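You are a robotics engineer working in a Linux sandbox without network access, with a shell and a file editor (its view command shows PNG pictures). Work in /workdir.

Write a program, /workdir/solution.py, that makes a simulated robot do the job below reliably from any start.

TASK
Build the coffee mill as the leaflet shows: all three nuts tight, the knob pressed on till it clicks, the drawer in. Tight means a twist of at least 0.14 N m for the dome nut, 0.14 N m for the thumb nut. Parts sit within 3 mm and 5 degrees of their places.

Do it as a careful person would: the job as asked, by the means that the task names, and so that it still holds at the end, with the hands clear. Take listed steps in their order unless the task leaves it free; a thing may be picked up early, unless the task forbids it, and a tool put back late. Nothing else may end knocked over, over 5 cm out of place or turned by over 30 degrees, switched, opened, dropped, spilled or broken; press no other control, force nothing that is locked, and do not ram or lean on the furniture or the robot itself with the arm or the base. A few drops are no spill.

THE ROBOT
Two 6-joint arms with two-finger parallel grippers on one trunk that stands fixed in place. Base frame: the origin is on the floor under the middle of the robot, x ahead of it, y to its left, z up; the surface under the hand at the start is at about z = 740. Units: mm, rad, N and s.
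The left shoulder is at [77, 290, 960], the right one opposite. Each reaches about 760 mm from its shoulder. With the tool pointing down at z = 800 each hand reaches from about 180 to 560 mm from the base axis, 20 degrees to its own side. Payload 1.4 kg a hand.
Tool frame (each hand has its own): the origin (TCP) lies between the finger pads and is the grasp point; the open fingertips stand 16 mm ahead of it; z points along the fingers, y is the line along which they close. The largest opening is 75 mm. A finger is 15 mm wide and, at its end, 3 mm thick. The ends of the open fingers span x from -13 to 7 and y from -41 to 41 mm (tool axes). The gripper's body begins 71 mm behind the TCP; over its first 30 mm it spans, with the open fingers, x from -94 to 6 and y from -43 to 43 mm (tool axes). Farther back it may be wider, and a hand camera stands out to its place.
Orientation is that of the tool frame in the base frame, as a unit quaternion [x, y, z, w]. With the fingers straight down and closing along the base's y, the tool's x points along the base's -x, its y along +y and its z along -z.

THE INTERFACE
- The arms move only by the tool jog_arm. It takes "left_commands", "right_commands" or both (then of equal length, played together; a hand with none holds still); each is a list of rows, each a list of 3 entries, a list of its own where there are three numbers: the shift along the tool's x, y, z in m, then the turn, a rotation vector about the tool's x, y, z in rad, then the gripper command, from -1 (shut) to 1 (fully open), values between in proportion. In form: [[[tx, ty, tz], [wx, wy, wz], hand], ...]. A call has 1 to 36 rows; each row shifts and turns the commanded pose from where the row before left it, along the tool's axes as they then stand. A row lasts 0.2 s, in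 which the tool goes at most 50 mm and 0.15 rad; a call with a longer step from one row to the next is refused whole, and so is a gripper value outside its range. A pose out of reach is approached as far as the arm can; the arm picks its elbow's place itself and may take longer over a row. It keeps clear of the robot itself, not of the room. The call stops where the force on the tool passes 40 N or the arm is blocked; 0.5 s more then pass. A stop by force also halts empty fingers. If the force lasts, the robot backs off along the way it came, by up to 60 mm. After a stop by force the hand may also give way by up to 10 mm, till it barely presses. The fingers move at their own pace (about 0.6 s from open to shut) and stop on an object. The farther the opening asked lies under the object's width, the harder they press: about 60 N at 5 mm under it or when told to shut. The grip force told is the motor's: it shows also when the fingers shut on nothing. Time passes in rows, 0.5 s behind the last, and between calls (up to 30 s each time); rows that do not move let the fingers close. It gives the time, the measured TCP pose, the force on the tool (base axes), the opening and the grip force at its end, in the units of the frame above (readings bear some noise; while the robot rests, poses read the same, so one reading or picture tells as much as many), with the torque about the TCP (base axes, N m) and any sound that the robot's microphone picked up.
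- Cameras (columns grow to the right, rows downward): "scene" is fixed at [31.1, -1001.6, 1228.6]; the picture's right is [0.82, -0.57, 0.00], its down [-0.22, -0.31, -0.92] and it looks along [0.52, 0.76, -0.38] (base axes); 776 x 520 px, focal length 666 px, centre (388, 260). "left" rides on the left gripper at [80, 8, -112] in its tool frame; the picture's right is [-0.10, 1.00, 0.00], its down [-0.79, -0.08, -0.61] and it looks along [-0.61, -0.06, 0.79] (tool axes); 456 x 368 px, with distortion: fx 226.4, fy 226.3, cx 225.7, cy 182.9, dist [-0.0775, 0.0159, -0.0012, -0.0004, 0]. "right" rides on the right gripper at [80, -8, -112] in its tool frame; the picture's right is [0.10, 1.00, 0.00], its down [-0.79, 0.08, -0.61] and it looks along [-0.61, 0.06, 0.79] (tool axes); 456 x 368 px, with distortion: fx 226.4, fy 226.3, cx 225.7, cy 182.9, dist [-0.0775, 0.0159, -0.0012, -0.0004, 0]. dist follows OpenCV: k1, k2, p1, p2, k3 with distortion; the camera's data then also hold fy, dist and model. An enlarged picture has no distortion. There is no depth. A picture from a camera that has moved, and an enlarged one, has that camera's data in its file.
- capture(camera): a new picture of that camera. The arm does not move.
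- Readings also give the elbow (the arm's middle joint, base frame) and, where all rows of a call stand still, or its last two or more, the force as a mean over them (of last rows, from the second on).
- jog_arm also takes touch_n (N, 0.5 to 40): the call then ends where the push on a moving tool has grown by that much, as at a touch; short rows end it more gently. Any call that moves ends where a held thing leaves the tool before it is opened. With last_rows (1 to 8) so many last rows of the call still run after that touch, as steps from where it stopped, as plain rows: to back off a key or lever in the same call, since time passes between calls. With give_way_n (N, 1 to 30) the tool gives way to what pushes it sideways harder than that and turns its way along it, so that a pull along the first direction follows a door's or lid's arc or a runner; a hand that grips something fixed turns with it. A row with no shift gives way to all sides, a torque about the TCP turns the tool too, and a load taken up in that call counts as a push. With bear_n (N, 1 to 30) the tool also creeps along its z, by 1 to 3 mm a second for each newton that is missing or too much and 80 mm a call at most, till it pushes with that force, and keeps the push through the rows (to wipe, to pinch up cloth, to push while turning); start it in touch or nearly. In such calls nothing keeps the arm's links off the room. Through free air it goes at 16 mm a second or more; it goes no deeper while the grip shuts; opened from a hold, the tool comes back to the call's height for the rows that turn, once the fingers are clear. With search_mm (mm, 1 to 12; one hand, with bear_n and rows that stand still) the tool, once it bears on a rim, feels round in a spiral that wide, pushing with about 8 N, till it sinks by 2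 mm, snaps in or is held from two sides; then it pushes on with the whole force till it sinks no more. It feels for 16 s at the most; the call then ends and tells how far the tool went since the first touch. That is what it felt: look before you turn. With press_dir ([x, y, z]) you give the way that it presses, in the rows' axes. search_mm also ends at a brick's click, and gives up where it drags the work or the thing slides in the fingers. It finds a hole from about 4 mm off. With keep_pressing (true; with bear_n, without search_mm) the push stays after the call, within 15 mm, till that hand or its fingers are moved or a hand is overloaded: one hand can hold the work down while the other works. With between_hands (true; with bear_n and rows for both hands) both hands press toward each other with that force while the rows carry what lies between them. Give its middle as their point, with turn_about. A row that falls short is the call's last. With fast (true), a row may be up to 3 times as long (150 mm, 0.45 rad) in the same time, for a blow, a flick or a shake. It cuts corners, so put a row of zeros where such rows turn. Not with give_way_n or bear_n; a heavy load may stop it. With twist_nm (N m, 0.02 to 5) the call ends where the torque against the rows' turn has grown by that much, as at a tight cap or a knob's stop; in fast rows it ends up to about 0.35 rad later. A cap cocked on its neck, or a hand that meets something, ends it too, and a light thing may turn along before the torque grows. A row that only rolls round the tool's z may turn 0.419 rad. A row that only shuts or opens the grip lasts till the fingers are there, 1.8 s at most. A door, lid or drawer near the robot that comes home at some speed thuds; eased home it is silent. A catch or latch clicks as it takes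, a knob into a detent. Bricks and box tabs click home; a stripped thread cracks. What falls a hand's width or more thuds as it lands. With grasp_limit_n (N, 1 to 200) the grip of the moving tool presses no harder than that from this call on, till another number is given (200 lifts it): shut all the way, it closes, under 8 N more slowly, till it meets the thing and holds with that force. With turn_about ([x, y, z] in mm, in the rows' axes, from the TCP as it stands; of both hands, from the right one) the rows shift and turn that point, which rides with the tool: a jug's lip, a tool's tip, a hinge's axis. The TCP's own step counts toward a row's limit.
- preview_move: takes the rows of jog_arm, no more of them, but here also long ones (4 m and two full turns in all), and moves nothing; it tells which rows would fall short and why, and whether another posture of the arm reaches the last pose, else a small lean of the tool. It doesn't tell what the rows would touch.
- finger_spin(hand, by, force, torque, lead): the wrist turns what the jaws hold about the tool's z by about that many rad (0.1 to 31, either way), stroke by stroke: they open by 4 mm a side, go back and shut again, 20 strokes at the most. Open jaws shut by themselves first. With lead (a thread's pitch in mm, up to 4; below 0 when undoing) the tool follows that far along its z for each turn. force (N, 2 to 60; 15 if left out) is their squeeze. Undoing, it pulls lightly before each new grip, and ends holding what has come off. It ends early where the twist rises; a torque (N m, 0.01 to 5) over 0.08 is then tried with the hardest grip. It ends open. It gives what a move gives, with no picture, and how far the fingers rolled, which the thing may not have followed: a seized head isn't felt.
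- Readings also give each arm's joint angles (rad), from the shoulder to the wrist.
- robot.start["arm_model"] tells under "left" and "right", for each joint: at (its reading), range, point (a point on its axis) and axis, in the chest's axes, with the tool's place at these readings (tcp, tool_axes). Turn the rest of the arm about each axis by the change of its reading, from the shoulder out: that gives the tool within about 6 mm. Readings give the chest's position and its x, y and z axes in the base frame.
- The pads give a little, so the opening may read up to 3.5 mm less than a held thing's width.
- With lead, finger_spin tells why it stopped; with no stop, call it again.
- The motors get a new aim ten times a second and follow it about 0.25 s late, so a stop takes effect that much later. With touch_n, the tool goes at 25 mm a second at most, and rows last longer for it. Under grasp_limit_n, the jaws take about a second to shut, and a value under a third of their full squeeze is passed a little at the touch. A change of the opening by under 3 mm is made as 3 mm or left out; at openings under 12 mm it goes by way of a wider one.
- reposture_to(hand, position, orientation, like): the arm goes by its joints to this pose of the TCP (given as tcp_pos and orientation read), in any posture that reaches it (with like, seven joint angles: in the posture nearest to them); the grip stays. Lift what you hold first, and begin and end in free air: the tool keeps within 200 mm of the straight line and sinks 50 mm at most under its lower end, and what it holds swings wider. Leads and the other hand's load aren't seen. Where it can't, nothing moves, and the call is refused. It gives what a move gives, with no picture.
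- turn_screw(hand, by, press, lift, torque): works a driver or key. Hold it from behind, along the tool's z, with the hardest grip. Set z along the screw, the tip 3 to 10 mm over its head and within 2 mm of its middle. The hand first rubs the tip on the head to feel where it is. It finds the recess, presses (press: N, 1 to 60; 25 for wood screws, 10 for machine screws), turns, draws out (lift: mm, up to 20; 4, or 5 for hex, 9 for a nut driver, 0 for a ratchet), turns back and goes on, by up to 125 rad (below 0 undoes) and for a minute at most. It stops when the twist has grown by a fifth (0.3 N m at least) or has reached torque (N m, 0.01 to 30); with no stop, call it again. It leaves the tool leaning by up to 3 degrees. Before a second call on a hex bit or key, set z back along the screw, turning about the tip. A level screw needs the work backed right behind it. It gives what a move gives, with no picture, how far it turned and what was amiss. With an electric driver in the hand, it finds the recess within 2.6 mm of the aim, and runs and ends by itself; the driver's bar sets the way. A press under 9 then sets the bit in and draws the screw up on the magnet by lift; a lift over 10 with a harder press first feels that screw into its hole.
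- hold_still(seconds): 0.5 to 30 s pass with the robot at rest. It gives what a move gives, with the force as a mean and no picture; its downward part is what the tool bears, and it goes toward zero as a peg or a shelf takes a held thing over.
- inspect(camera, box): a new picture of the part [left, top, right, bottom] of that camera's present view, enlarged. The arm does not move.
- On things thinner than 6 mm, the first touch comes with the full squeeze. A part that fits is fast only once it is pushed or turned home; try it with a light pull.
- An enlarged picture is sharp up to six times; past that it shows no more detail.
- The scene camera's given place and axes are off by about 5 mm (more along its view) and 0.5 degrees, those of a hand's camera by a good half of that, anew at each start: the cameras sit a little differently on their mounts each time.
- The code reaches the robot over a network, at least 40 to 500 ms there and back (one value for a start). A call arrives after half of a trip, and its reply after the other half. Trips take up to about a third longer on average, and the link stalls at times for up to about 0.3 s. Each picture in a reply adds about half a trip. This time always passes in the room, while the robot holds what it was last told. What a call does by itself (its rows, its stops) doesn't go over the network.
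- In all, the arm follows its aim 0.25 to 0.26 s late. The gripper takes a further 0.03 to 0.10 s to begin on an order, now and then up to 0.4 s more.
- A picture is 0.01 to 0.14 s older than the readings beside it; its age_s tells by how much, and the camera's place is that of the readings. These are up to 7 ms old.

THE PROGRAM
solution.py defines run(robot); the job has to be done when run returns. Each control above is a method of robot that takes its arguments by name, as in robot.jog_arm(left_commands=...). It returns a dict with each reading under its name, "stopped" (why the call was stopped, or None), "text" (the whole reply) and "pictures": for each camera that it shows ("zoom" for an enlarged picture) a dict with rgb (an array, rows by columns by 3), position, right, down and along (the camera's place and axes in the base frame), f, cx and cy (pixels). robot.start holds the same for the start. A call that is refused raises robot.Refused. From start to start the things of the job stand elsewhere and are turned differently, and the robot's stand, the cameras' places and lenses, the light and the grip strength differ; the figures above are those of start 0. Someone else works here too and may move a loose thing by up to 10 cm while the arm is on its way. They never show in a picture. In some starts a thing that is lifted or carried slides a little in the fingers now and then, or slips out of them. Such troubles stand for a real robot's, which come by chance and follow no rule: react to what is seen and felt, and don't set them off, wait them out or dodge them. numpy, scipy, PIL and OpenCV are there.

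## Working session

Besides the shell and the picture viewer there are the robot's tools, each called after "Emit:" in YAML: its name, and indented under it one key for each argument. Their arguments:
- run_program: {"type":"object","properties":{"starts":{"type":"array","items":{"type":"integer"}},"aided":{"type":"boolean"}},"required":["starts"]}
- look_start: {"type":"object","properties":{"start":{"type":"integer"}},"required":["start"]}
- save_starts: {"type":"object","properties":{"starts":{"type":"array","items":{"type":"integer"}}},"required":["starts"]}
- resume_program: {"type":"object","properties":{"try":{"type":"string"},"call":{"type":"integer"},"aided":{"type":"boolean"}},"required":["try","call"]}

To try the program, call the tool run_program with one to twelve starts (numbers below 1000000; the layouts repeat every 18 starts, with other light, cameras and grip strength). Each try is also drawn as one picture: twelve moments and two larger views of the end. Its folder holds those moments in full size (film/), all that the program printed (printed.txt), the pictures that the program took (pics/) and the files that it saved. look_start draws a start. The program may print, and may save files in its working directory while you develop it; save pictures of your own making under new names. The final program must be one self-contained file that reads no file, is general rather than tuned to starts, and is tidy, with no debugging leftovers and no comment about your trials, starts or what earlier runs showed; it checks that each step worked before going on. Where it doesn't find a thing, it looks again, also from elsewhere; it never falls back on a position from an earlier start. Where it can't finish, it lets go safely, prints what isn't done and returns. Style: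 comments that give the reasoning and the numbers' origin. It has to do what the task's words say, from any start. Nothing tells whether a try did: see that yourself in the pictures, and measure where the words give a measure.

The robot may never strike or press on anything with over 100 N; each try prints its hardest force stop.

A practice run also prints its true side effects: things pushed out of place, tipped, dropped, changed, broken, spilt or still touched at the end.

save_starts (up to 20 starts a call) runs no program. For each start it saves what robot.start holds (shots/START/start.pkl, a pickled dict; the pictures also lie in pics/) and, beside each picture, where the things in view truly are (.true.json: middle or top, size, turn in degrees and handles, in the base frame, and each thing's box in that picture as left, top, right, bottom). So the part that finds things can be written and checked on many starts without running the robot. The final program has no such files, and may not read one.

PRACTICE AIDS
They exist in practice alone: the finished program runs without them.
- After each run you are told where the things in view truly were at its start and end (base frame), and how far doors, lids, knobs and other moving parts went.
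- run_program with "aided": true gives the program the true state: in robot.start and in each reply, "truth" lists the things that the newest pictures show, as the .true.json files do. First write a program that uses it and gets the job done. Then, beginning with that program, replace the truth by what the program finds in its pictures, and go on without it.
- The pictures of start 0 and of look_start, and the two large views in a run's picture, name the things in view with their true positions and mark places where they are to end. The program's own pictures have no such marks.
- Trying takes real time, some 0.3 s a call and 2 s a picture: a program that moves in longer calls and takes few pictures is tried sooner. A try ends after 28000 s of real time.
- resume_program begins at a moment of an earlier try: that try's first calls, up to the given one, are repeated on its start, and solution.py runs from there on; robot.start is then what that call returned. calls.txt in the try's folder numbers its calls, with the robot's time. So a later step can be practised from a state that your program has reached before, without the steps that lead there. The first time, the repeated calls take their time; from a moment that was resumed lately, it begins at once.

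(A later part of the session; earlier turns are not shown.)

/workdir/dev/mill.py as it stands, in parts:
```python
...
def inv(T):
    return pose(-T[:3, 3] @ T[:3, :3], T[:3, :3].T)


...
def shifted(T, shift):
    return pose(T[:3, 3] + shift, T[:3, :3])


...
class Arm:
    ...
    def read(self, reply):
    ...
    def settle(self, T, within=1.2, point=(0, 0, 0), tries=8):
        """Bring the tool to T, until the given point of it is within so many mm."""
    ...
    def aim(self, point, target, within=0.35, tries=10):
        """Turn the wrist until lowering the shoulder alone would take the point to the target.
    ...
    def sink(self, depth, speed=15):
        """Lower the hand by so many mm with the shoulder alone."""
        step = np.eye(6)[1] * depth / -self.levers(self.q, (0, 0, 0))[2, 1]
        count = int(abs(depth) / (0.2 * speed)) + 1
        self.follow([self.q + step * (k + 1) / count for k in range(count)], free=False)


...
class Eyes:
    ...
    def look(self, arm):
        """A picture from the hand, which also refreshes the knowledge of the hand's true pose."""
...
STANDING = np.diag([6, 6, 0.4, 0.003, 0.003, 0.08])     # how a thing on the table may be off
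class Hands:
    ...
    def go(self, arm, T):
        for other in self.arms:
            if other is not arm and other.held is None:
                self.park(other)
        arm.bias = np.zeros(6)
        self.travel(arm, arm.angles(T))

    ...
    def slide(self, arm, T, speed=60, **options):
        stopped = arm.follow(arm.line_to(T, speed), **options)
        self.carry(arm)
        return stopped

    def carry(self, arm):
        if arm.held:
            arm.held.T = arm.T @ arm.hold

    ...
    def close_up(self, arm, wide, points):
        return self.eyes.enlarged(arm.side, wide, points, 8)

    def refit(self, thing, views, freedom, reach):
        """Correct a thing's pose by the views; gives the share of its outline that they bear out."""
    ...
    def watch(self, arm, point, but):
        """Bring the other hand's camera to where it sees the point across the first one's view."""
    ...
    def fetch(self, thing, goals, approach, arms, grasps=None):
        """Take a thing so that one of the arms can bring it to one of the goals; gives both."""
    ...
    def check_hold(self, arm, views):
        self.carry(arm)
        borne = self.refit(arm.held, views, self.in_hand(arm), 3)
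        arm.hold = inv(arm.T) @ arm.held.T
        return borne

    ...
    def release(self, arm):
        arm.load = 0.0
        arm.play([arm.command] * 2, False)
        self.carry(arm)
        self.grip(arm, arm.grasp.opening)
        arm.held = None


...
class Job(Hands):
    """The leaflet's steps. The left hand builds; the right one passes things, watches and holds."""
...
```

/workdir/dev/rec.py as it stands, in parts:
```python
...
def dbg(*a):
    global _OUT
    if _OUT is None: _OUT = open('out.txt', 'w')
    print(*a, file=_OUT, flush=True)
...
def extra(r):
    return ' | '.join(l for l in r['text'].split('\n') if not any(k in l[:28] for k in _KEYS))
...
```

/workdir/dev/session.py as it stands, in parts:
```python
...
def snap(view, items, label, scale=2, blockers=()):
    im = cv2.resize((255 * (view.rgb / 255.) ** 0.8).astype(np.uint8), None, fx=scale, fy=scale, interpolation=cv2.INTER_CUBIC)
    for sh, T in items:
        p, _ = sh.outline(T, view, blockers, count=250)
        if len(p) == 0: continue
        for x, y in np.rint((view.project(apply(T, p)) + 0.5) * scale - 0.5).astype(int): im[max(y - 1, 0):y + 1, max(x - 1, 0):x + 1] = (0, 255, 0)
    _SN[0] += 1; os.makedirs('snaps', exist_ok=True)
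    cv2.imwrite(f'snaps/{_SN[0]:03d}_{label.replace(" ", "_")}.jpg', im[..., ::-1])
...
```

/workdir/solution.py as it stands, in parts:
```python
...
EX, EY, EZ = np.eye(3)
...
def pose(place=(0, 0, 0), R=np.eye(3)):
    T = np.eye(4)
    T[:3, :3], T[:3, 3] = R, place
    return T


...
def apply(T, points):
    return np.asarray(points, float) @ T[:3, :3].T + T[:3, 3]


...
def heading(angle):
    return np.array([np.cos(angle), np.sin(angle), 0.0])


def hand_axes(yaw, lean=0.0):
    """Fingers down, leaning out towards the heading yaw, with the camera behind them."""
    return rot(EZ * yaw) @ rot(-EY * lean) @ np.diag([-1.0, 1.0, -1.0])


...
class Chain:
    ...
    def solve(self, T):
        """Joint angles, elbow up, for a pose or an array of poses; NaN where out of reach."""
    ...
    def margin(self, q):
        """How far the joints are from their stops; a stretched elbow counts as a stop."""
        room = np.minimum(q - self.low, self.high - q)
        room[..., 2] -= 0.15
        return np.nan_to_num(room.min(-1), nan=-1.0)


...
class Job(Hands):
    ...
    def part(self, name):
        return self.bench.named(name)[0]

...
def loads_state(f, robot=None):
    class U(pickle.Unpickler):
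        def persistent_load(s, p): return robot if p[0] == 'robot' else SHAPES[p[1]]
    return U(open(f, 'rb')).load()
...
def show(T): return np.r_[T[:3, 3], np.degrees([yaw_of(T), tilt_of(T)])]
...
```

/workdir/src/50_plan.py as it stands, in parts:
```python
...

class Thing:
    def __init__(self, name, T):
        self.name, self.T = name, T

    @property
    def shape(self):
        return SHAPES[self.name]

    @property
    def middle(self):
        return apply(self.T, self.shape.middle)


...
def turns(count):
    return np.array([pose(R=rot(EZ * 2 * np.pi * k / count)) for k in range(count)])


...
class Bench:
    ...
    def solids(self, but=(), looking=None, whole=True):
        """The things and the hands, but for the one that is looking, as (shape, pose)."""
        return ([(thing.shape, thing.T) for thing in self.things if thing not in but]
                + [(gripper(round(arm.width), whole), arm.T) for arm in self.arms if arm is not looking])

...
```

```bash
cd /workdir && for f in dev/b.sh dev/build.py dev/rec.py dev/session.py dev/common.py dev/e6.py dev/cal.py dev/cat.py dev/mont.py; do echo "=== $f"; cat $f; done; ls runs v shots/0 shots/0/pics
```

```text
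=== dev/b.sh
cd /workdir; python dev/build.py dev/rec.py dev/session.py dev/common.py dev/$1.py && python -m pyflakes solution.py 2>/dev/null | head; python -c "import solution"
=== dev/build.py
"""build.py [dev files...]: concatenate src into solution.py (+ dev additions) and dev/mill.py"""
import glob,sys
core=''.join(open(f).read() for f in sorted(glob.glob('/workdir/src/*.py')))
open('/workdir/dev/mill.py','w').write(core)
open('/workdir/solution.py','w').write(core+''.join('\n\n'+open(f).read() for f in sys.argv[1:]))
=== dev/rec.py
# ---- development only ----
import pickle, time as _time, sys as _sys
np.set_printoptions(precision=2, suppress=True, linewidth=200)
_OUT = None
def dbg(*a):
    global _OUT
    if _OUT is None: _OUT = open('out.txt', 'w')
    print(*a, file=_OUT, flush=True)
_KEYS = ('time', 'chest', 'tcp_pos', 'orientation', 'wrist_', 'grip_width', 'grasp_force', 'joint angles', 'elbow', 'mean force', 'joints allow')
def extra(r):
    return ' | '.join(l for l in r['text'].split('\n') if not any(k in l[:28] for k in _KEYS))
class Recorder:
    def __init__(s, robot):
        s.robot = robot; s.start = robot.start; s.Refused = robot.Refused; s.n = 0; s.log = []; s.t = 0
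    def __getattr__(s, name):
        f = getattr(s.robot, name)
        def call(**k):
            s.n += 1
            r = f(**k)
            s.t = r.get('time', s.t)
            s.log.append((s.n, name, k, {a: b for a, b in r.items() if a != 'pictures'}))
            return r
        return call
def strip(v):
    import copy
    v = copy.copy(v); v.cache = {}
    return dict(v.__dict__)
=== dev/session.py
# ---- development only: checkpoints ----
import types, io, glob, os
_mod = types.ModuleType('millmod'); _mod.__dict__.update(globals()); _sys.modules['millmod'] = _mod
for _k, _v in list(globals().items()):
    if isinstance(_v, type) and _v.__module__ in (globals().get('__name__'), 'builtins') and _k[0] != '_' and _v.__qualname__ == _k and _k not in dir(__import__('builtins')):
        _v.__module__ = 'millmod'
class _P(pickle.Pickler):
    def persistent_id(s, o):
        if isinstance(o, Recorder): return ('robot',)
        if isinstance(o, Shape):
            for k, v in SHAPES.items():
                if v is o: return ('shape', k)
        if isinstance(o, View): o.cache = {}
        return None
def loads_state(f, robot=None):
    class U(pickle.Unpickler):
        def persistent_load(s, p): return robot if p[0] == 'robot' else SHAPES[p[1]]
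    return U(open(f, 'rb')).load()
def checkpoint(job, label):
    r = job.robot
    _P(open(f'ck_{r.n:04d}_{label.replace(" ", "_")}.pkl', 'wb')).dump((job, r.n, r.t))
    dbg(f'== checkpoint {label}: call {r.n} t={r.t} cpu={_time.process_time():.0f}')
def resumed(robot):
    """the checkpoint whose readings match this start, if it is a resumed try"""
    if robot.start['time'] < 1: return None
    me = os.path.basename(os.getcwd()).split('start')[-1]
    for f in sorted(glob.glob(f'/workdir/runs/*_start{me}/ck_*.pkl'), reverse=True):
        idx = open(os.path.dirname(f) + '/out.txt').read()
        n = int(os.path.basename(f)[3:7])
        ts = [float(l.split('t=')[1].split()[0]) for l in idx.split('\n') if l.startswith('== checkpoint') and f'call {n} ' in l]
        if ts and abs(ts[0] - robot.start['time']) < 0.06:
            job, robot.n, robot.t = loads_state(f, robot); dbg('resumed from', f); return job, os.path.basename(f)[8:-4].replace('_', ' ')
    raise RuntimeError(f'no checkpoint for {robot.start["time"]}')
_SN = [0]
def snap(view, items, label, scale=2, blockers=()):
    im = cv2.resize((255 * (view.rgb / 255.) ** 0.8).astype(np.uint8), None, fx=scale, fy=scale, interpolation=cv2.INTER_CUBIC)
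    for sh, T in items:
        p, _ = sh.outline(T, view, blockers, count=250)
        if len(p) == 0: continue
        for x, y in np.rint((view.project(apply(T, p)) + 0.5) * scale - 0.5).astype(int): im[max(y - 1, 0):y + 1, max(x - 1, 0):x + 1] = (0, 255, 0)
    _SN[0] += 1; os.makedirs('snaps', exist_ok=True)
    cv2.imwrite(f'snaps/{_SN[0]:03d}_{label.replace(" ", "_")}.jpg', im[..., ::-1])
def show(T): return np.r_[T[:3, 3], np.degrees([yaw_of(T), tilt_of(T)])]
def diff(A, B): return change_between(A, B) * [1, 1, 1, 57.3, 57.3, 57.3]
TRUTH_NAMES = {'mill box': 'box', 'burr spindle': 'spindle', 'ring burr': 'ring burr', 'mill hopper': 'hopper', 'hopper lid': 'lid', 'spacer sleeve': 'sleeve', 'grind setting ring': 'setting ring', 'mill crank': 'crank', 'grounds drawer': 'drawer', 'thumb nut': 'thumb nut', 'dome nut': 'dome nut', 'crank knob': 'knob'}
def truth_things(truth):
    out = []
    for t in truth:
        n = TRUTH_NAMES.get(t['name'])
        if n is None or 'centre' not in t or any(o.name == n and norm(o.middle - t['centre']) < 3 for o in out): continue
        R = rot(EZ * np.radians(t['yaw'])) @ rot(EX * np.radians(t['tilt']))
        out.append(Thing(n, pose(np.array(t['centre']) - R @ SHAPES[n].middle, R)))
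    return out
=== dev/common.py
def seed(job, views):
    things = truth_things(job.robot.start['truth'])
    for th in things:
        vs = sorted([v for v in views if v.dist is not None and v.shows(v.project(th.middle), 15)], key=lambda v: norm(v.eye - th.middle))[:3]
        starts = [shifted(th.T, (dx, dy, 0)) for dx in (-6, 6) for dy in (-6, 6)]
        if th.name == 'knob': starts = [upright(*th.middle[:2], TABLE, a) @ resting('knob') for a in np.arange(12) * np.pi / 6]
        if th.name == 'box':
            starts = [shifted(T, (0, 0, TABLE - T[2, 3])) for T in starts]
        bl = [(o.shape, o.T) for o in things if o is not th and o.name in ('box', 'drawer', 'hopper')]
        if not vs: dbg('unseen', th.name); continue
        T, sc = max((fit(th.shape, T, vs, STANDING, 8, bl) for T in starts), key=lambda e: e[1]); th.T = T
    b = [t for t in things if t.name == 'box'][0]; c = b.T[:3, 3] + (0, 140, 0)
    vs = sorted([v for v in views if v.dist is not None and v.shows(v.project(c), 15)], key=lambda v: norm(v.eye - c))[:3]
    T, sc = max((fit(SHAPES['stand'], upright(c[0] + dx, c[1] + dy), vs, STANDING, 12, [(b.shape, b.T)]) for dx in range(-100, 101, 20) for dy in range(-60, 41, 20)), key=lambda e: e[1])
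    dbg('stand', show(T), sc); things.append(Thing('stand', T))
    job.bench.things = things
def _note(self, kind, *a):
    t = f'[{self.robot.n} {self.robot.t:.0f}s]'
    if kind == 'refit':
        th, T, borne, views, bl = a; dbg(t, 'refit', th.name, round(borne, 2), diff(th.T, T), 'at', show(T), 'snap', _SN[0] + 1)
        for v in views: snap(v, [(th.shape, T)], th.name, blockers=bl)
    elif kind == 'plan':
        th, np_, nd, direct, way = a
        dbg(t, 'plan', th.name, np_, nd, 'direct' if direct else 'relay', way and (round(way[0], 2), way[1].side, GRASPS[th.name].index(way[2]), show(way[3]), '->', show(way[4])), 'cpu', round(_time.process_time()))
    elif a and isinstance(a[0], Arm): dbg(t, kind, a[0].side, diff(a[1], a[0].T), 'F', a[0].force, 'w', a[0].width, extra(a[0].reply)[:200], *a[2:])
    else: dbg(t, kind, *[show(x) if np.shape(x) == (4, 4) else x for x in a])
Hands.note = _note
def run(robot):
    import traceback
    robot = Recorder(robot); got = resumed(robot)
    try:
        if got: job, label = got
        else:
            job = Job(robot); views = job.survey(); seed(job, views); label = 'surveyed'; checkpoint(job, label)
        names = ['surveyed'] + [n for n, _ in STEPS]
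        for n, f in STEPS[names.index(label):]:
            f(job); checkpoint(job, n)
    except Exception: dbg(traceback.format_exc())
    finally:
        pickle.dump(robot.log, open('log.pkl', 'wb'))
=== dev/e6.py
STEPS = [('box', Job.set_box)]
=== dev/cal.py
import sys,time; sys.path.insert(0,'/workdir/dev')
from measure import *
class FakeRobot: pass
def load(s,run='008'):
    saved,log,truth,st=pickle.load(open(f'/workdir/runs/{run}_start{s}/log.pkl','rb'))
    r=FakeRobot(); r.start=pickle.load(open(f'/workdir/shots/{s}/start.pkl','rb'))
    arms={k:Arm(r,k) for k in ('left','right')}; eyes=Eyes(r); eyes.scene=unstrip(saved[0][1])
    for side,a in arms.items():
        n,d,x=[e for e in saved if e[0]==side+'_fingers'][0]; v=unstrip(d); v.T=a.mount
        T,sc=fit(fingertips(x[3]),np.eye(4),[v],np.diag([3,3,3,0,0,0.0]),9); a.mount=inv(T)@a.mount; assert sc>0.8,sc
    shots=[]
    for n,d,x in saved:
        if n in arms:
            v=unstrip(d); a=arms[n]; a.width=x[3]; a.q=x[1]; a.slack=x[2]; a.told=a.chain.forward(a.q); eyes.place(v,a,a.T); shots.append((a,v,x[1],x[2]))
    return eyes,[unstrip(d) for n,d,x in saved if n=='tile'],shots,truth_of(s)
if __name__=='__main__':
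    for s in map(int,sys.argv[1:]):
        eyes,tiles,shots,truth=load(s); t0=time.time(); eyes.calibrate(tiles,shots)
        print('start',s,'time',round(time.time()-t0,1),change_between(eyes.scene.given,eyes.scene.T)*[1,1,1,57,57,57],[len(a.drift.samples) for a in (shots[0][0],shots[-1][0])])
        for v in [eyes.scene]+tiles+[x[1] for x in shots]: v.cache={}
        pickle.dump((eyes.scene.__dict__,[t.__dict__ for t in tiles],[(x[0].side,x[1].__dict__,x[0].chain.forward(x[2]),*x[2:],x[0].mount) for x in shots],truth),open(f'/workdir/v/cal{s}.pkl','wb'))
=== dev/cat.py
import sys; sys.path.insert(0,'/workdir/dev')
from measure import *
X90=rot(EX*np.pi/2)
SH=dict(
 box=Shape(('brown',block(75,75,(4,13))),('brown',block(71,71,(13,78))),('brown',block(74,74,(78,88))),('steel',rod(3,88,104,(54.5,54.5))),('steel',rod(3,88,104,(-54.5,-54.5))),lines=[circle(20.3,88),rectangle(51,[-71],(13.1,54.5))]),
 spindle=Shape(('dark',rod(3,0,7.2)),('dark',turned((14.7,7.2),(7,31.3))),('steel',rod(4.9,31.3,120.6)),('steel',rod(4.3,120.6,128.5)),('steel',rod(2.8,128.5,134.5))),
 burr=Shape(('dark',rod(19.2,0,20.8)),('dark',rod(27,20.8,23.8)),('dark',turned((19.6,23.8),(19.6,31.5),(18.6,33))),lines=[circle(16,33)]),
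 hopper=Shape(('red',rod(26,4,14)),('red',turned((26,14),(42.6,36),(42.6,44.6))),('red',rod(10.1,40,63)),('red',block(70,10,(2,7))),('red',rod(11.8,0,7.3,(77,0))),('red',rod(11.8,0,7.3,(-77,0))),lines=[circle(39.6,44.6),circle(5.5,63),circle(3.7,7.3,(77,0)),circle(3.7,7.3,(-77,0))]),
 thumb=Shape(('brass',rod(10.9,0.8,11)),lines=[circle(10.5,12),circle(3.4,12)]),
 lid=Shape(('brass',rod(44.1,0,1.7)),('brass',rod(15.5,5.7,16)),lines=[circle(10.6,16)]),
 sleeve=Shape(('black',rod(8.9,0,12)),lines=[circle(5.8,11.8)]),
 ring=Shape(('steel',rod(17.2,0.7,7.3)),lines=[circle(16.6,8),circle(5.65,7.3)]),
 crank=Shape(('black',block(10.9,10.9,(0,7.8))),('black',block((10.9,77),6,(1,7.2))),('black',rod(10.6,0,8.2,(85,0))),('steel',rod(2.9,8.2,24,(85,0))),lines=[rectangle(3.9,3.9,[7.8])]),
 dome=Shape(('steel',rod(10.9,0.8,9.6)),('steel',turned((9,11),(6.6,16),(1,18)))),
 knob=Shape(('wood',rod(9.1,0,18)),('wood',turned((9.1,18),(15,23),(15,33.5),(13,36.5),(6.5,39)))),
 drawer=Shape(('wood',block(48,(0,116),(0,34))),('brown',block(55.5,(-8,0),(0,41))),('white',rod(8.7,18,28.5,(0,20))@X90.T),('white',rod(3.5,8,18,(0,20))@X90.T),lines=[rectangle(44,(4,112),[34])]),
 stand=Shape(('wood',rod(28,0,12)),lines=[circle(4,12)]))
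NAMES={m.truth:k for k,m in M.items()}
def loadcal(s):
    scene,tiles,shots,truth=pickle.load(open(f'/workdir/v/cal{s}.pkl','rb'))
    return unstrip(scene),[unstrip(t) for t in tiles],[(x[0],unstrip(x[1]),*x[2:]) for x in shots],truth
=== dev/mont.py
import sys
from PIL import Image, ImageDraw
def montage(files,out,cols=4,size=400,label=True):
    ims=[Image.open(f).convert('RGB') if isinstance(f,str) else Image.fromarray(f) for f in files]
    ims=[im.resize((int(im.width*size/max(im.size)),int(im.height*size/max(im.size))),Image.LANCZOS) for im in ims]
    w=max(i.width for i in ims); h=max(i.height for i in ims)
    rows=(len(ims)+cols-1)//cols
    M=Image.new('RGB',(w*cols,h*rows))
    for k,im in enumerate(ims):
        if label and isinstance(files[k],str): ImageDraw.Draw(im).text((3,3),files[k].split('/')[-1][:-4],fill=(255,255,0))
        M.paste(im,((k%cols)*w,(k//cols)*h))
    M.save(out)
if __name__=='__main__':
    montage(sys.argv[4:],sys.argv[1],int(sys.argv[2]),int(sys.argv[3]))
runs:
002_start0
003_start12
003_start16
003_start7
004_start0
005_start16
005_start2
006_start16
006_start4
007_start16
007_start4
008_start0
008_start1
008_start2
008_start3
008_start4
008_start5
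008_start6
008_start7
008_start8
009_start0
010_start15
010_start7
011_start7
012_start7
013_start15
013_start7

shots/0:
pics
start.pkl

shots/0/pics:
000_left.json
000_left.png
000_left.true.json
000_right.json
000_right.png
000_right.true.json
000_scene.json
000_scene.png
000_scene.true.json

v:
a.png
anchor.pkl
b.png
c.png
cal0.pkl
cal1.pkl
cal2.pkl
cal3.pkl
cal4.pkl
cal5.pkl
cal6.pkl
cal7.pkl
cal8.pkl
hyper.pkl
o1
o2
```

View /workdir/start0/pics/000_scene.png

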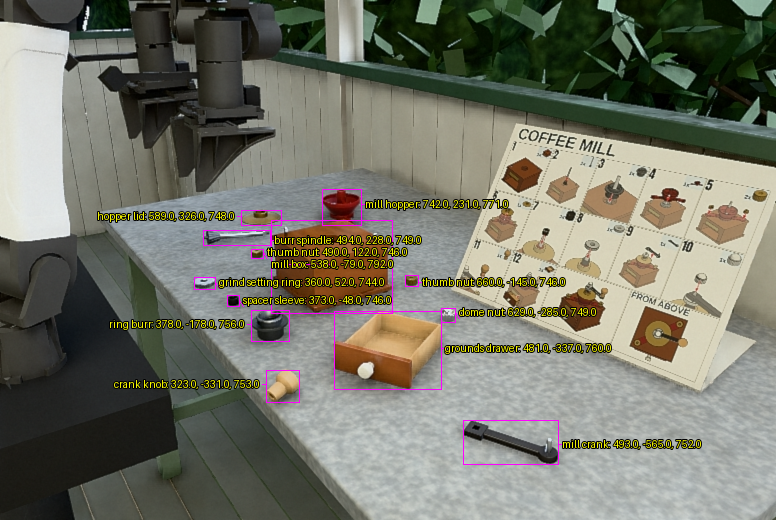

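```bash
cd /workdir && cat runs/013_start7/out.txt | cut -c1-220; ls runs/013_start7 runs/013_start7/film; cat runs/013_start15/out.txt | cut -c1-220
```

```text
stand [561.49 273.   740.02  -0.29   0.05] 0.8180711285668736
== checkpoint surveyed: call 45 t=67.8 cpu=17
[45 68s] site [354.99  93.31 740.    10.     0.  ] ['thumb nut', 'thumb nut']
[45 68s] plan thumb nut 8 0 relay (np.float64(0.91), 'left', 0, array([382.61, 121.09, 739.78, -60.91,   0.01]), '->', array([420., 300., 740.,   0.,   0.])) cpu 17
[48 88s] refit thumb nut 0.88 [-0.15  0.71  0.65  0.    0.01 -0.42] at [382.45 121.8  740.43 -61.33   0.01] snap 1
[54 97s] at left [ 0.24  0.25  0.82  0.11  0.06 -0.  ] F [-0.7  0.3 -0.6] w 40.0 
[55 98s] shut left [ 0.48  0.31  0.74  0.11 -0.03  0.  ] F [ 0.7 -1.5  0.1] w 18.6 
[56 100s] lifted left [-0.14  0.8  -3.92  0.26  0.29 -0.01] F [ 0.4  0.3 -0.9] w 18.6 
[60 108s] down left [ 0.6  -0.32  0.11 -0.19 -0.07  0.12] F [-1.1 -0.4  3. ] w 18.6 
[64 113s] refit thumb nut 0.68 [ 1.13  0.23  0.08  0.   -0.02  0.42] at [421.75 299.71 740.08   0.42   0.02] snap 2
[64 113s] plan thumb nut 8 0 relay (np.float64(0.88), 'left', 0, array([337.84, 134.83, 740.04, -36.13,   0.01]), '->', array([420., 390., 740.,  15.,   0.])) cpu 18
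[67 116s] refit thumb nut 0.87 [-0.38 -0.2   0.58  0.    0.01  0.36] at [337.46 134.63 740.62 -35.77   0.  ] snap 3
[69 120s] at left [-0.12  0.24  0.99 -0.12  0.02 -0.05] F [-0.3 -0.1  0.6] w 39.4 
[70 122s] shut left [-0.25 -0.07  0.97 -0.12 -0.02 -0.16] F [ 0.8 -1.5  1.2] w 18.9 
[71 124s] lifted left [-1.03 -0.15 -0.36 -0.22 -0.02 -0.23] F [-0.3 -0.2  0.1] w 18.9 
[75 132s] down left [ 0.58  0.52  0.75  0.1  -0.3  -0.07] F [-0.2  1.   1. ] w 18.9 
[79 136s] refit thumb nut 0.56 [ 0.02 -1.69 -0.    0.   -0.02 -0.07] at [420.69 388.86 740.    14.93   0.02] snap 4
[79 136s] plan box 17 74 direct (np.float64(1.04), 'left', 36, array([ 543.85,  115.91,  739.61, -156.27,    0.1 ]), '->', array([ 354.99,   93.31,  740.  , -170.  ,    0.  ])) cpu 19
[82 140s] refit box 0.64 [ 0.39  0.48 -0.55  0.11 -0.01 -0.06] at [ 544.24  116.39  739.07 -156.32    0.02] snap 5
[88 148s] at left [-0.07  0.04  0.49 -0.17  0.05  0.04] F [ 1.  -0.1 -0.2] w 72.9 
[89 149s] shut left [-0.04  0.28  0.48 -0.09  0.08  0.05] F [-1.  -0.4  0.7] w 52.4 
[90 152s] lifted left [-3.72  0.39 -9.18 -0.05  1.47 -0.04] F [ 0.  -0.4 -8. ] w 52.4 
[94 159s] down left [-3.    2.52  1.31  0.4   0.82  0.02] F [-0.8  1.4 -2.6] w 52.4 
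[98 163s] refit box 0.58 [-1.23 -3.48 -0.6   0.1  -0.07 -0.32] at [ 349.78   94.71  739.4  -170.32    0.12] snap 6
== checkpoint box: call 98 t=163.2 cpu=20
runs/013_start7:
calls.txt
ck_0045_surveyed.pkl
ck_0098_box.pkl
film
film.png
log.pkl
out.txt
pics
printed.txt
snaps
solution.py

runs/013_start7/film:
00_0s.png
01_9s.png
02_23s.png
03_35s.png
04_49s.png
05_64s.png
06_94s.png
07_107s.png
08_121s.png
09_136s.png
10_155s.png
11_163s.png
stand [612.99 165.36 740.05  -0.14   0.03] 0.8680522482692333
== checkpoint surveyed: call 45 t=82.8 cpu=18
[45 83s] site [416.88 169.93 740.    25.     0.  ] ['spindle', 'sleeve', 'thumb nut']
[45 83s] plan spindle 8 0 relay (np.float64(1.28), 'left', 7, array([405.82, 299.23, 754.71,  -5.95,  95.07]), '->', array([331.98, 446.5 , 755.48, 120.  ,  95.  ])) cpu 18
[48 106s] refit spindle 0.53 [ 0.07 -0.34  0.6  -0.01  0.    0.14] at [405.89 298.9  755.31  -5.81  95.07] snap 1
[55 118s] at left [ 0.24 -0.38  0.3   0.16  0.34  0.01] F [ 0.6  0.1 -0.4] w 28.6 
[56 120s] shut left [ 0.3  -0.59  0.36  0.14  0.32 -0.02] F [0.1 0.6 0. ] w 8.9 
[57 122s] lifted left [ 3.82 -0.42  1.65  0.16 -0.23  0.02] F [-0.5 -0.4 -1.6] w 8.9 
[62 135s] down left [-0.52  0.09  1.47 -0.08  0.14  0.34] F [-1.5 -1.2  1.7] w 8.9 
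[66 140s] refit spindle 0.55 [ 0.48  0.14 -0.06 -0.02  0.04  0.32] at [333.09 446.71 755.42 120.32  95.04] snap 2
[66 140s] plan sleeve 8 0 relay (np.float64(0.87), 'left', 0, array([363.28, 140.65, 740.05, -21.18,   0.  ]), '->', array([420., 390., 740.,  15.,   0.])) cpu 19
[69 145s] refit sleeve 0.91 [-0.35 -0.3  -0.44 -0.07 -0.21 -0.51] at [362.93 140.35 739.61 -21.69   0.22] snap 3
[72 152s] at left [ 0.3   0.8  -0.16  0.05  0.19  0.09] F [ 1.5 -0.3  0.4] w 36.0 
[73 154s] shut left [ 0.22  0.61 -0.18  0.03  0.17  0.06] F [-0.9 -0.2 -0.2] w 16.1 
[74 156s] lifted left [ 0.62 -0.19 -0.45 -0.06 -0.16 -0.04] F [-0.3  0.8 -0.1] w 16.1 
[78 164s] down left [ 0.7  -1.1   0.26  0.03 -0.08 -0.21] F [-1.3  0.4 -0.4] w 16.1 
[82 169s] refit sleeve 0.75 [ 0.45  0.34 -0.09  0.   -0.    0.44] at [421.18 389.25 739.91  15.44   0.  ] snap 4
[82 169s] plan thumb nut 8 0 relay (np.float64(0.88), 'left', 0, array([419.57, 111.74, 739.83, -29.78,   0.  ]), '->', array([420., 330., 740.,   0.,   0.])) cpu 20
[85 174s] refit thumb nut 0.85 [-0.19  0.36  0.64  0.01  0.01  2.78] at [419.38 112.1  740.47 -27.     0.01] snap 5
[88 180s] at left [-0.43  0.45 -0.62  0.3   0.07 -0.14] F [-0.3 -0.5 -0.6] w 40.1 
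[89 182s] shut left [-0.33  0.36 -0.55  0.29  0.03 -0.16] F [ 1.  -0.3 -0.2] w 18.7 
[90 184s] lifted left [-1.11  0.28 -4.68  0.43  0.3  -0.22] F [ 0.1 -0.9 -0.6] w 18.7 
[94 192s] down left [ 0.54  1.36  0.08  0.06 -0.15  0.24] F [1.4 0.  0.7] w 18.5 
[98 198s] refit thumb nut 0.65 [ 0.32 -0.48 -0.02 -0.   -0.01  0.08] at [420.81 330.81 739.98   0.08   0.01] snap 6
[98 198s] plan box 1 56 direct (np.float64(1.74), 'left', 9, array([686.07,  56.38, 739.84,  84.28,   0.08]), '->', array([416.88, 169.93, 740.  ,  25.  ,   0.  ])) cpu 21
[101 203s] refit box 0.85 [ 1.19 -2.18 -0.24 -0.08 -0.07 -0.05] at [687.26  54.2  739.6   84.23   0.08] snap 7
[112 220s] at left [-1.49  0.64 -3.49  0.02  0.79 -0.2 ] F [ 2.9 -1.1  0.4] w 72.5 
[113 222s] shut left [-1.68  0.36 -3.59  0.06  0.8  -0.2 ] F [ 3.4 -0.7  1.5] w 52.3 
[114 225s] lifted left [-11.54   4.49 -32.61   1.59   4.54  -0.32] F [-0.4  0.8 -4.9] w 52.3 stops so far: 1 | stopped in row 9 (left hand): the arm was blocked; the commanded pose is now the measured one
[122 241s] down left [-2.26 -0.38  4.06 -0.12  0.24  0.  ] F [-1.9  0.5 -3.2] w 52.3 stops so far: 1
[126 247s] refit box 0.72 [ 1.41 -6.8  -0.41 -0.03 -0.06 -0.19] at [414.76 162.96 739.59  24.81   0.07] snap 8
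== checkpoint box: call 126 t=247.2 cpu=22
```

```bash
cd /workdir && cat > dev/t1.py <<'EOF'
import sys; sys.path.insert(0,'/workdir')
from solution import *
import solution
job,n,t=loads_state(sys.argv[1], None)
class R: n=0;t=0
job.robot=R
box=job.part('box'); print(show(box.T))
for th in job.bench.things: print(th.name, show(th.T))
other=job.right
for z in (100,185):
  point=apply(box.T,(0,0,z)); home=np.arctan2(*(other.chain.base - point)[1::-1])
  for distance in (220,260,300,350):
    row=[]
    for slope in (10,20,35):
      for swing in (-40,-20,0,20,40,60):
        way=heading(home+np.radians(swing)); s=np.radians(slope)
        eye=point+distance*(way*np.cos(s)+EZ*np.sin(s)); R_=hand_axes(home+np.radians(swing)+np.pi,np.radians(69)-s)
        tool=pose(eye-R_@other.mount[:3,3],R_)
        row.append(other.chain.margin(other.chain.solve(tool)))
    print(z,distance,np.array(row))
EOF
export OMP_NUM_THREADS=1 OPENBLAS_NUM_THREADS=1; sh dev/b.sh e6; python dev/t1.py runs/013_start7/ck_0098_box.pkl; python dev/t1.py runs/013_start15/ck_0126_box.pkl
```

```text
[ 349.78   94.71  739.4  -170.32    0.12]
box [ 349.78   94.71  739.4  -170.32    0.12]
spindle [265.15 383.59 755.04 122.81  94.93]
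ring burr [315.39 273.82 739.18  10.39   0.01]
hopper [567.53 453.44 739.2   81.13   0.08]
lid [364.49 530.48 739.75 165.84   0.05]
sleeve [489.1  304.87 739.94  35.85   0.01]
setting ring [374.28 -36.88 739.83  65.99   0.02]
crank [ 445.29 -180.79  740.38  141.05    0.06]
drawer [526.97 -84.14 738.48 -92.91   0.04]
thumb nut [421.75 299.71 740.08   0.42   0.02]
thumb nut [420.69 388.86 740.    14.93   0.02]
dome nut [ 303.62 -208.    739.72   65.      0.01]
knob [ 370.83 -263.54  748.93   78.8    76.  ]
stand [561.49 273.   740.02  -0.29   0.05]
100 220 [0.68 0.53 0.41 0.49 0.69 0.51 0.84 0.76 0.65 0.72 0.86 0.67 0.79 1.01 1.09 1.03 0.83 0.51]
100 260 [0.62 0.43 0.27 0.38 0.63 0.5  0.8  0.67 0.54 0.63 0.81 0.51 0.7  0.94 1.01 0.96 0.74 0.38]
100 300 [0.57 0.35 0.16 0.3  0.57 0.32 0.76 0.61 0.45 0.56 0.77 0.35 0.6  0.85 0.94 0.87 0.63 0.25]
100 350 [0.52 0.29 0.05 0.23 0.52 0.08 0.72 0.56 0.38 0.51 0.72 0.12 0.45 0.72 0.82 0.73 0.48 0.06]
185 220 [0.68 0.73 0.61 0.69 0.69 0.45 0.84 0.99 0.89 0.95 0.86 0.35 0.46 0.68 0.76 0.7  0.5  0.15]
185 260 [ 0.62  0.65  0.5   0.6   0.63  0.24  0.73  0.93  0.8   0.89  0.77  0.18  0.36  0.6   0.69  0.62  0.4  -0.01]
185 300 [ 0.57  0.59  0.42  0.55  0.57  0.02  0.59  0.89  0.74  0.85  0.62  0.    0.24  0.51  0.6   0.53  0.29 -0.21]
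185 350 [ 0.52  0.56  0.36  0.52  0.52 -0.25  0.39  0.81  0.71  0.82  0.41 -0.26  0.07  0.38  0.48  0.39  0.12 -1.  ]
[414.76 162.96 739.59  24.81   0.07]
box [414.76 162.96 739.59  24.81   0.07]
spindle [333.09 446.71 755.42 120.32  95.04]
ring burr [571.3  246.12 739.72 -40.94   0.01]
hopper [727.51 352.34 739.46  17.91   0.19]
lid [536.92 385.87 739.84  83.95   0.06]
sleeve [421.18 389.25 739.91  15.44   0.  ]
setting ring [566.97 -18.99 739.79 105.11   0.02]
crank [ 543.73 -346.21  740.21  -73.41    0.01]
drawer [ 532.18 -192.24  739.32  102.31    0.09]
thumb nut [420.81 330.81 739.98   0.08   0.01]
thumb nut [513.18  64.08 739.96 138.07   0.01]
dome nut [ 434.71 -333.84  739.81   98.13    0.  ]
knob [ 340.16 -388.52  748.92   85.42   75.99]
stand [612.99 165.36 740.05  -0.14   0.03]
100 220 [ 0.73  0.96  0.84  0.92  0.75  0.53  0.88  1.17  1.1   1.18  0.89  0.44  0.52  0.81  0.9   0.84  0.59 -1.  ]
100 260 [ 0.69  0.81  0.67  0.77  0.7   0.47  0.85  1.08  0.95  1.04  0.86  0.32  0.49  0.8   0.9   0.82  0.56 -1.  ]
100 300 [ 0.64  0.69  0.52  0.65  0.64  0.27  0.81  0.97  0.82  0.93  0.82  0.15  0.44  0.77  0.87  0.79  0.5  -1.  ]
100 350 [ 0.58  0.56  0.35  0.52  0.58 -0.03  0.77  0.86  0.68  0.82  0.77 -1.    0.34  0.7   0.81  0.72  0.39 -1.  ]
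185 220 [ 0.73  1.08  1.01  1.09  0.75  0.26  0.72  1.07  1.18  1.1   0.77 -1.   -1.    0.41  0.54  0.46 -1.   -1.  ]
185 260 [ 0.69  1.    0.86  0.96  0.7   0.03  0.67  1.05  1.17  1.07  0.72 -1.   -1.    0.42  0.54  0.46 -1.   -1.  ]
185 300 [ 0.64  0.89  0.73  0.85  0.64 -1.    0.59  1.01  1.08  1.03  0.63 -1.   -1.    0.39  0.52  0.42 -1.   -1.  ]
185 350 [ 0.58  0.79  0.59  0.75  0.58 -1.    0.45  0.92  0.97  0.94  0.49 -1.   -1.    0.31  0.45  0.34 -1.   -1.  ]
```

```bash
cd /workdir && cat > src/72_mill.py <<'EOF'

    # Fitting parts

    def mill(self):
        return [thing for thing in self.bench.things if thing.seat is not None]

    def find_mill(self, views):
        box = self.part("box")
        borne = self.refit(box, views, STANDING, 6)
        for thing in self.mill():
            thing.T = box.T @ thing.seat
        return borne

    def two_views(self, arm, watcher, points):
        """Enlarged pictures of the points from the working hand and from the watching one."""
        return [self.close_up(each, wide, points)
                for each, wide in [(arm, self.eyes.look(arm)), watcher] if each]

    def find_spindle(self, views):
        """The spindle's pin stays in its bearing, but it may lean."""
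        spindle = self.part("spindle")
        borne = self.refit(spindle, views, np.eye(6)[:, 3:5] * 0.03, 5)
        spindle.seat = inv(self.part("box").T) @ spindle.T
        return borne

    def bring(self, thing, seats, rise, grasps=None):
        """Fetch a part and hold it so high over one of its seats; gives that seat and the watcher."""
        box, arm = self.part("box"), self.left
        _, goal = self.fetch(thing, box.T @ seats, (rise + 5) * EZ, [arm], grasps)
        seat = inv(box.T) @ goal
        self.go(arm, shifted(goal, (rise + 12) * EZ) @ inv(arm.hold))
        wide = self.eyes.look(arm)
        self.carry(arm)
        watcher = self.watch(arm, goal[:3, 3] + rise * EZ, [thing])
        self.find_mill([self.close_up(each, view, apply(box.T, box.shape.knots))
                        for each, view in [watcher] if each] + [wide])
        return seat, watcher
EOF
python - <<'EOF'
s=open('/workdir/src/50_plan.py').read()
s=s.replace('''class Thing:
    def __init__(self, name, T):
        self.name, self.T = name, T
''','''class Thing:
    seat = None                     # its pose on the box, once it is fitted

    def __init__(self, name, T):
        self.name, self.T = name, T
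''')
open('/workdir/src/50_plan.py','w').write(s)
EOF
cat > dev/e7.py <<'EOF'
def status(job, arm, label):
    job.carry(arm); B = job.part('box').T
    dbg(f'[{job.robot.n} {job.robot.t:.0f}s]', label, 'held', arm.held and show(inv(B) @ arm.held.T), 'F', arm.force, 'M', np.array(arm.reply[arm.side + '_wrist_torque']), 'w', arm.width, extra(arm.reply)[:200])
def pics(job, arm, watcher, points, label, things=()):
    views = job.two_views(arm, watcher, points)
    for v in views: snap(v, [(t.shape, t.T) for t in things], label, blockers=job.bench.solids(things, whole=False))
    return views
def spindle(job):
    sp, arm, box = job.part('spindle'), job.left, job.part('box')
    seat, watcher = job.bring(sp, pose((0, 0, 50.5)) @ turns(24), 45)
    status(job, arm, 'hover')
    views = job.two_views(arm, watcher, apply(sp.T, sp.shape.knots))
    job.check_hold(arm, views); status(job, arm, 'checked')
    goal = box.T @ seat
    for rise in (42, 11):
        job.slide(arm, shifted(goal, rise * EZ) @ inv(arm.hold), 30, free=False)
        arm.settle(shifted(goal, rise * EZ) @ inv(arm.hold), 1.5, arm.hold[:3, 3])
        status(job, arm, 'at %d' % rise)
        views = job.two_views(arm, watcher, apply(sp.T, sp.shape.knots)); status(job, arm, 'looked')
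        job.check_hold(arm, views); status(job, arm, 'checked')
    ok = arm.aim(arm.hold[:3, 3], goal[:3, 3] + 6 * EZ); status(job, arm, f'aimed {ok}')
    for k in range(6):
        arm.sink(3); status(job, arm, 'sunk')
    views = job.two_views(arm, watcher, apply(sp.T, sp.shape.knots)); status(job, arm, 'looked')
    job.check_hold(arm, views); status(job, arm, 'checked')
    arm.sink(-5); status(job, arm, 'eased')
    job.release(arm); status(job, arm, 'released')
    job.slide(arm, arm.T @ pose((0, 0, -45)))
    views = job.two_views(arm, watcher, apply(sp.T, sp.shape.knots))
    job.refit(sp, views, np.diag([1, 1, 2, .03, .03, 0]), 5); dbg('spindle', show(inv(box.T) @ sp.T))
    sp.seat = inv(box.T) @ sp.T
    job.find_mill([job.close_up(*watcher, apply(box.T, box.shape.knots)), job.eyes.look(arm)])
STEPS = [('box', Job.set_box), ('spindle', spindle)]
EOF
sh dev/b.sh e7
```

```text
(no output)
```

Emit:
resume_program:
  try: "013_start7"
  call: 98
  aided: true

```text
start 7: the program ran to its end; ended at 258 s after 71 calls; force stops 0; side effects: none; picture: runs/014_start7/film.png
truly, at the start (base frame, mm): mill box middle [542.0, 114.0, 792.0], turned -156.0 degrees; burr spindle middle [321.0, 416.0, 749.0], turned 124.0 degrees; ring burr middle [317.0, 269.0, 756.0], turned 11.0 degrees; mill hopper middle [566.0, 450.0, 771.0], turned 81.0 degrees; hopper lid middle [363.0, 526.0, 748.0], turned 166.0 degrees; spacer sleeve middle [488.0, 302.0, 746.0], turned 36.0 degrees; grind setting ring middle [374.0, -39.0, 744.0], turned 65.0 degrees; mill crank middle [412.0, -155.0, 752.0], turned 141.0 degrees; grounds drawer middle [569.0, -87.0, 760.0], turned -93.0 degrees; thumb nut middle [382.0, 119.0, 746.0], turned 59.0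 degrees; thumb nut middle [337.0, 132.0, 746.0], turned 69.0 degrees; dome nut middle [302.0, -209.0, 749.0], turned 65.0 degrees; crank knob middle [389.0, -268.0, 753.0], turned 171.0 degrees
truly, at the end (base frame, mm): mill box middle [348.0, 93.0, 792.0], turned -170.0 degrees; burr spindle middle [349.0, 92.0, 858.0], turned 119.0 degrees; ring burr middle [317.0, 269.0, 756.0], turned 11.0 degrees; mill hopper middle [566.0, 450.0, 771.0], turned 81.0 degrees; hopper lid middle [363.0, 526.0, 748.0], turned 166.0 degrees; spacer sleeve middle [488.0, 302.0, 746.0], turned 36.0 degrees; grind setting ring middle [374.0, -39.0, 744.0], turned 65.0 degrees; mill crank middle [412.0, -155.0, 752.0], turned 141.0 degrees; grounds drawer middle [569.0, -87.0, 760.0], turned -93.0 degrees; thumb nut middle [421.0, 297.0, 746.0], turned 116.0 degrees; thumb nut middle [420.0, 386.0, 746.0], turned 119.0 degrees; dome nut middle [302.0, -209.0, 749.0], turned 65.0 degrees; crank knob middle [389.0, -268.0, 753.0], turned 171.0 degrees
```

```bash
cd /workdir && cat runs/014_start7/out.txt | cut -c1-230; python dev/mont.py v/a.png 4 450 $(ls runs/014_start7/snaps/*.jpg | sed -n '2,17p')
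```

```text
resumed from /workdir/runs/013_start7/ck_0098_box.pkl
[98 163s] plan spindle 4 2 relay (np.float64(2.25), 'left', 6, array([265.15, 383.59, 755.04, 122.81,  94.93]), '->', array([ 388.02,  626.5 ,  755.48, -120.  ,   95.  ])) cpu 1
[101 168s] refit spindle 0.49 [ 0.79 -0.21 -0.06 -0.04  0.07  0.29] at [265.94 383.38 754.98 123.1   95.01] snap 1
[104 173s] at left [ 0.77  0.32  0.63 -0.04 -0.16 -0.03] F [-0.1  0.3  0.5] w 28.4 
[105 174s] shut left [ 0.75  0.34  0.64 -0.05 -0.18 -0.02] F [ 0.1 -0.3 -0.1] w 8.9 
[106 176s] lifted left [ 1.56  1.26  3.98  0.29 -1.04  0.07] F [-0.5 -0.4 -1.5] w 8.9 
[110 185s] down left [ 1.81  1.07  2.41  0.42 -0.54 -0.06] F [ 0.  -0.4 -1.1] w 8.9 
[114 190s] refit spindle 0.44 [ 0.99 -1.8  -0.06 -0.01 -0.01 -0.68] at [ 390.75  625.55  755.43 -120.68   95.02] snap 2
[114 190s] plan spindle 8 2 direct (np.float64(1.08), 'left', 3, array([ 390.75,  625.55,  755.43, -120.68,   95.02]), '->', array([349.72,  94.62, 789.9 , 129.68,   0.12])) cpu 2
[117 198s] refit spindle 0.56 [ 0.23  1.06  0.12 -0.04 -0.07  0.33] at [ 390.98  626.61  755.55 -120.36   95.1 ] snap 3
[120 203s] at left [-0.57 -0.61  0.95 -0.06 -0.04 -0.1 ] F [-0.1 -2.9 -0.4] w 27.8 
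[121 205s] shut left [-0.53 -0.36  0.96  0.01 -0.05 -0.08] F [ 0.6 -0.1  0.4] w 8.9 
[122 207s] lifted left [-1.49 -1.5  -4.09 -0.63  0.2   0.08] F [ 0.7  1.3 -2.3] w 8.9 
[127 220s] refit box 0.54 [-1.99 -0.72 -0.22 -0.27  0.25  0.14] at [ 347.79   93.98  739.17 -170.18    0.25] snap 4
[127 220s] hover held [  1.2   -2.04 105.42 -59.85   0.33] F [-0.8 -0.5 -1. ] M [0.   0.05 0.04] w 8.9 
[130 220s] refit spindle 0.67 [-0.3   0.93 -0.52  0.57  0.25 -0.03] at [346.52  97.15 844.01 129.97   0.82] snap 6
[130 220s] checked held [  1.09  -3.07 104.84 -59.85   0.93] F [-0.8 -0.5 -1. ] M [0.   0.05 0.04] w 8.9 
[139 231s] at 42 held [  0.11   0.2   92.54 -59.97   0.25] F [ 0.3 -1.7 -0.5] M [0.01 0.01 0.05] w 8.9 
[142 231s] looked held [ -0.06  -0.08  92.85 -59.98   0.19] F [ 0.3 -1.7 -0.5] M [0.01 0.01 0.05] w 8.9 
[142 231s] refit spindle 0.7 [-0.13  0.09 -0.13  0.06  0.02  0.04] at [347.99  94.45 831.89 129.89   0.04] snap 8
[142 231s] checked held [  0.05  -0.19  92.72 -59.94   0.21] F [ 0.3 -1.7 -0.5] M [0.01 0.01 0.05] w 8.9 
[147 238s] at 11 held [ -0.18  -0.02  60.9  -59.9    0.21] F [ 0.   0.2 -1.1] M [-0.02  0.02 -0.02] w 8.9 
[150 238s] looked held [ -0.36   0.14  60.71 -59.91   0.26] F [ 0.   0.2 -1.1] M [-0.02  0.02 -0.02] w 8.9 
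[150 238s] refit spindle 0.66 [-0.01 -0.06  0.27  0.02 -0.01  0.01] at [348.35  94.04 800.15 129.92   0.24] snap 10
[150 238s] checked held [ -0.34   0.19  60.98 -59.91   0.26] F [ 0.   0.2 -1.1] M [-0.02  0.02 -0.02] w 8.9 
[151 240s] aimed True held [ -1.02   2.41  60.48 -59.94   0.68] F [ 1.1 -0.4 -0.6] M [ 0.    0.05 -0.02] w 8.9 
[152 242s] sunk held [ -0.47   0.63  57.39 -59.95   0.25] F [ 0.5 -0.5 -0.8] M [0.   0.05 0.01] w 8.9 
[153 243s] sunk held [  0.04  -1.07  54.01 -59.96   0.66] F [ 0.6 -0.1 -0.8] M [0.   0.04 0.01] w 8.9 
[154 245s] sunk held [  0.65  -1.25  52.03 -60.09   0.97] F [ 0.3 -0.2 -0.6] M [-0.01  0.03  0.  ] w 8.9 
[155 246s] sunk held [  0.27  -1.44  51.3  -60.09   1.05] F [-1.6  0.   0.4] M [-0.06  0.07  0.01] w 8.9 
[156 248s] sunk held [  0.16  -1.43  51.27 -60.1    1.08] F [-1.7 -0.1  0.1] M [-0.1   0.09 -0.02] w 8.9 
[157 250s] sunk held [ -0.41  -1.52  51.26 -60.14   1.18] F [-1.1 -0.8  0.8] M [-0.07  0.1  -0.02] w 8.9 
[160 250s] looked held [ -0.62  -2.17  51.57 -60.01   1.14] F [-1.1 -0.8  0.8] M [-0.07  0.1  -0.02] w 8.9 
[160 250s] refit spindle 0.67 [-0.32 -0.5   0.   -0.24  0.2   0.02] at [347.86  95.89 790.74 129.82   0.82] snap 12
[160 250s] checked held [ -0.21  -1.73  51.57 -60.     0.92] F [-1.1 -0.8  0.8] M [-0.07  0.1  -0.02] w 8.9 
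[161 252s] eased held [ -0.35  -0.56  53.71 -59.98   0.51] F [ 0.5  0.  -1.3] M [ 0.    0.04 -0.01] w 8.9 
[163 254s] released held None F [-0.3 -0.2 -0.2] M [-0.04  0.06  0.02] w 27.8 
[167 257s] refit spindle 0.7 [ 0.15 -0.78 -2.1  -0.73  0.09 -0.  ] at [348.23  94.12 790.71 129.88   0.53] snap 14
spindle [ -0.27   0.07  51.54 -59.94   0.28]
[169 257s] refit box 0.52 [ 0.13 -0.03 -0.19 -0.13  0.18  0.1 ] at [ 347.92   93.96  738.98 -170.07    0.47] snap 16
== checkpoint spindle: call 169 t=256.6 cpu=5
```

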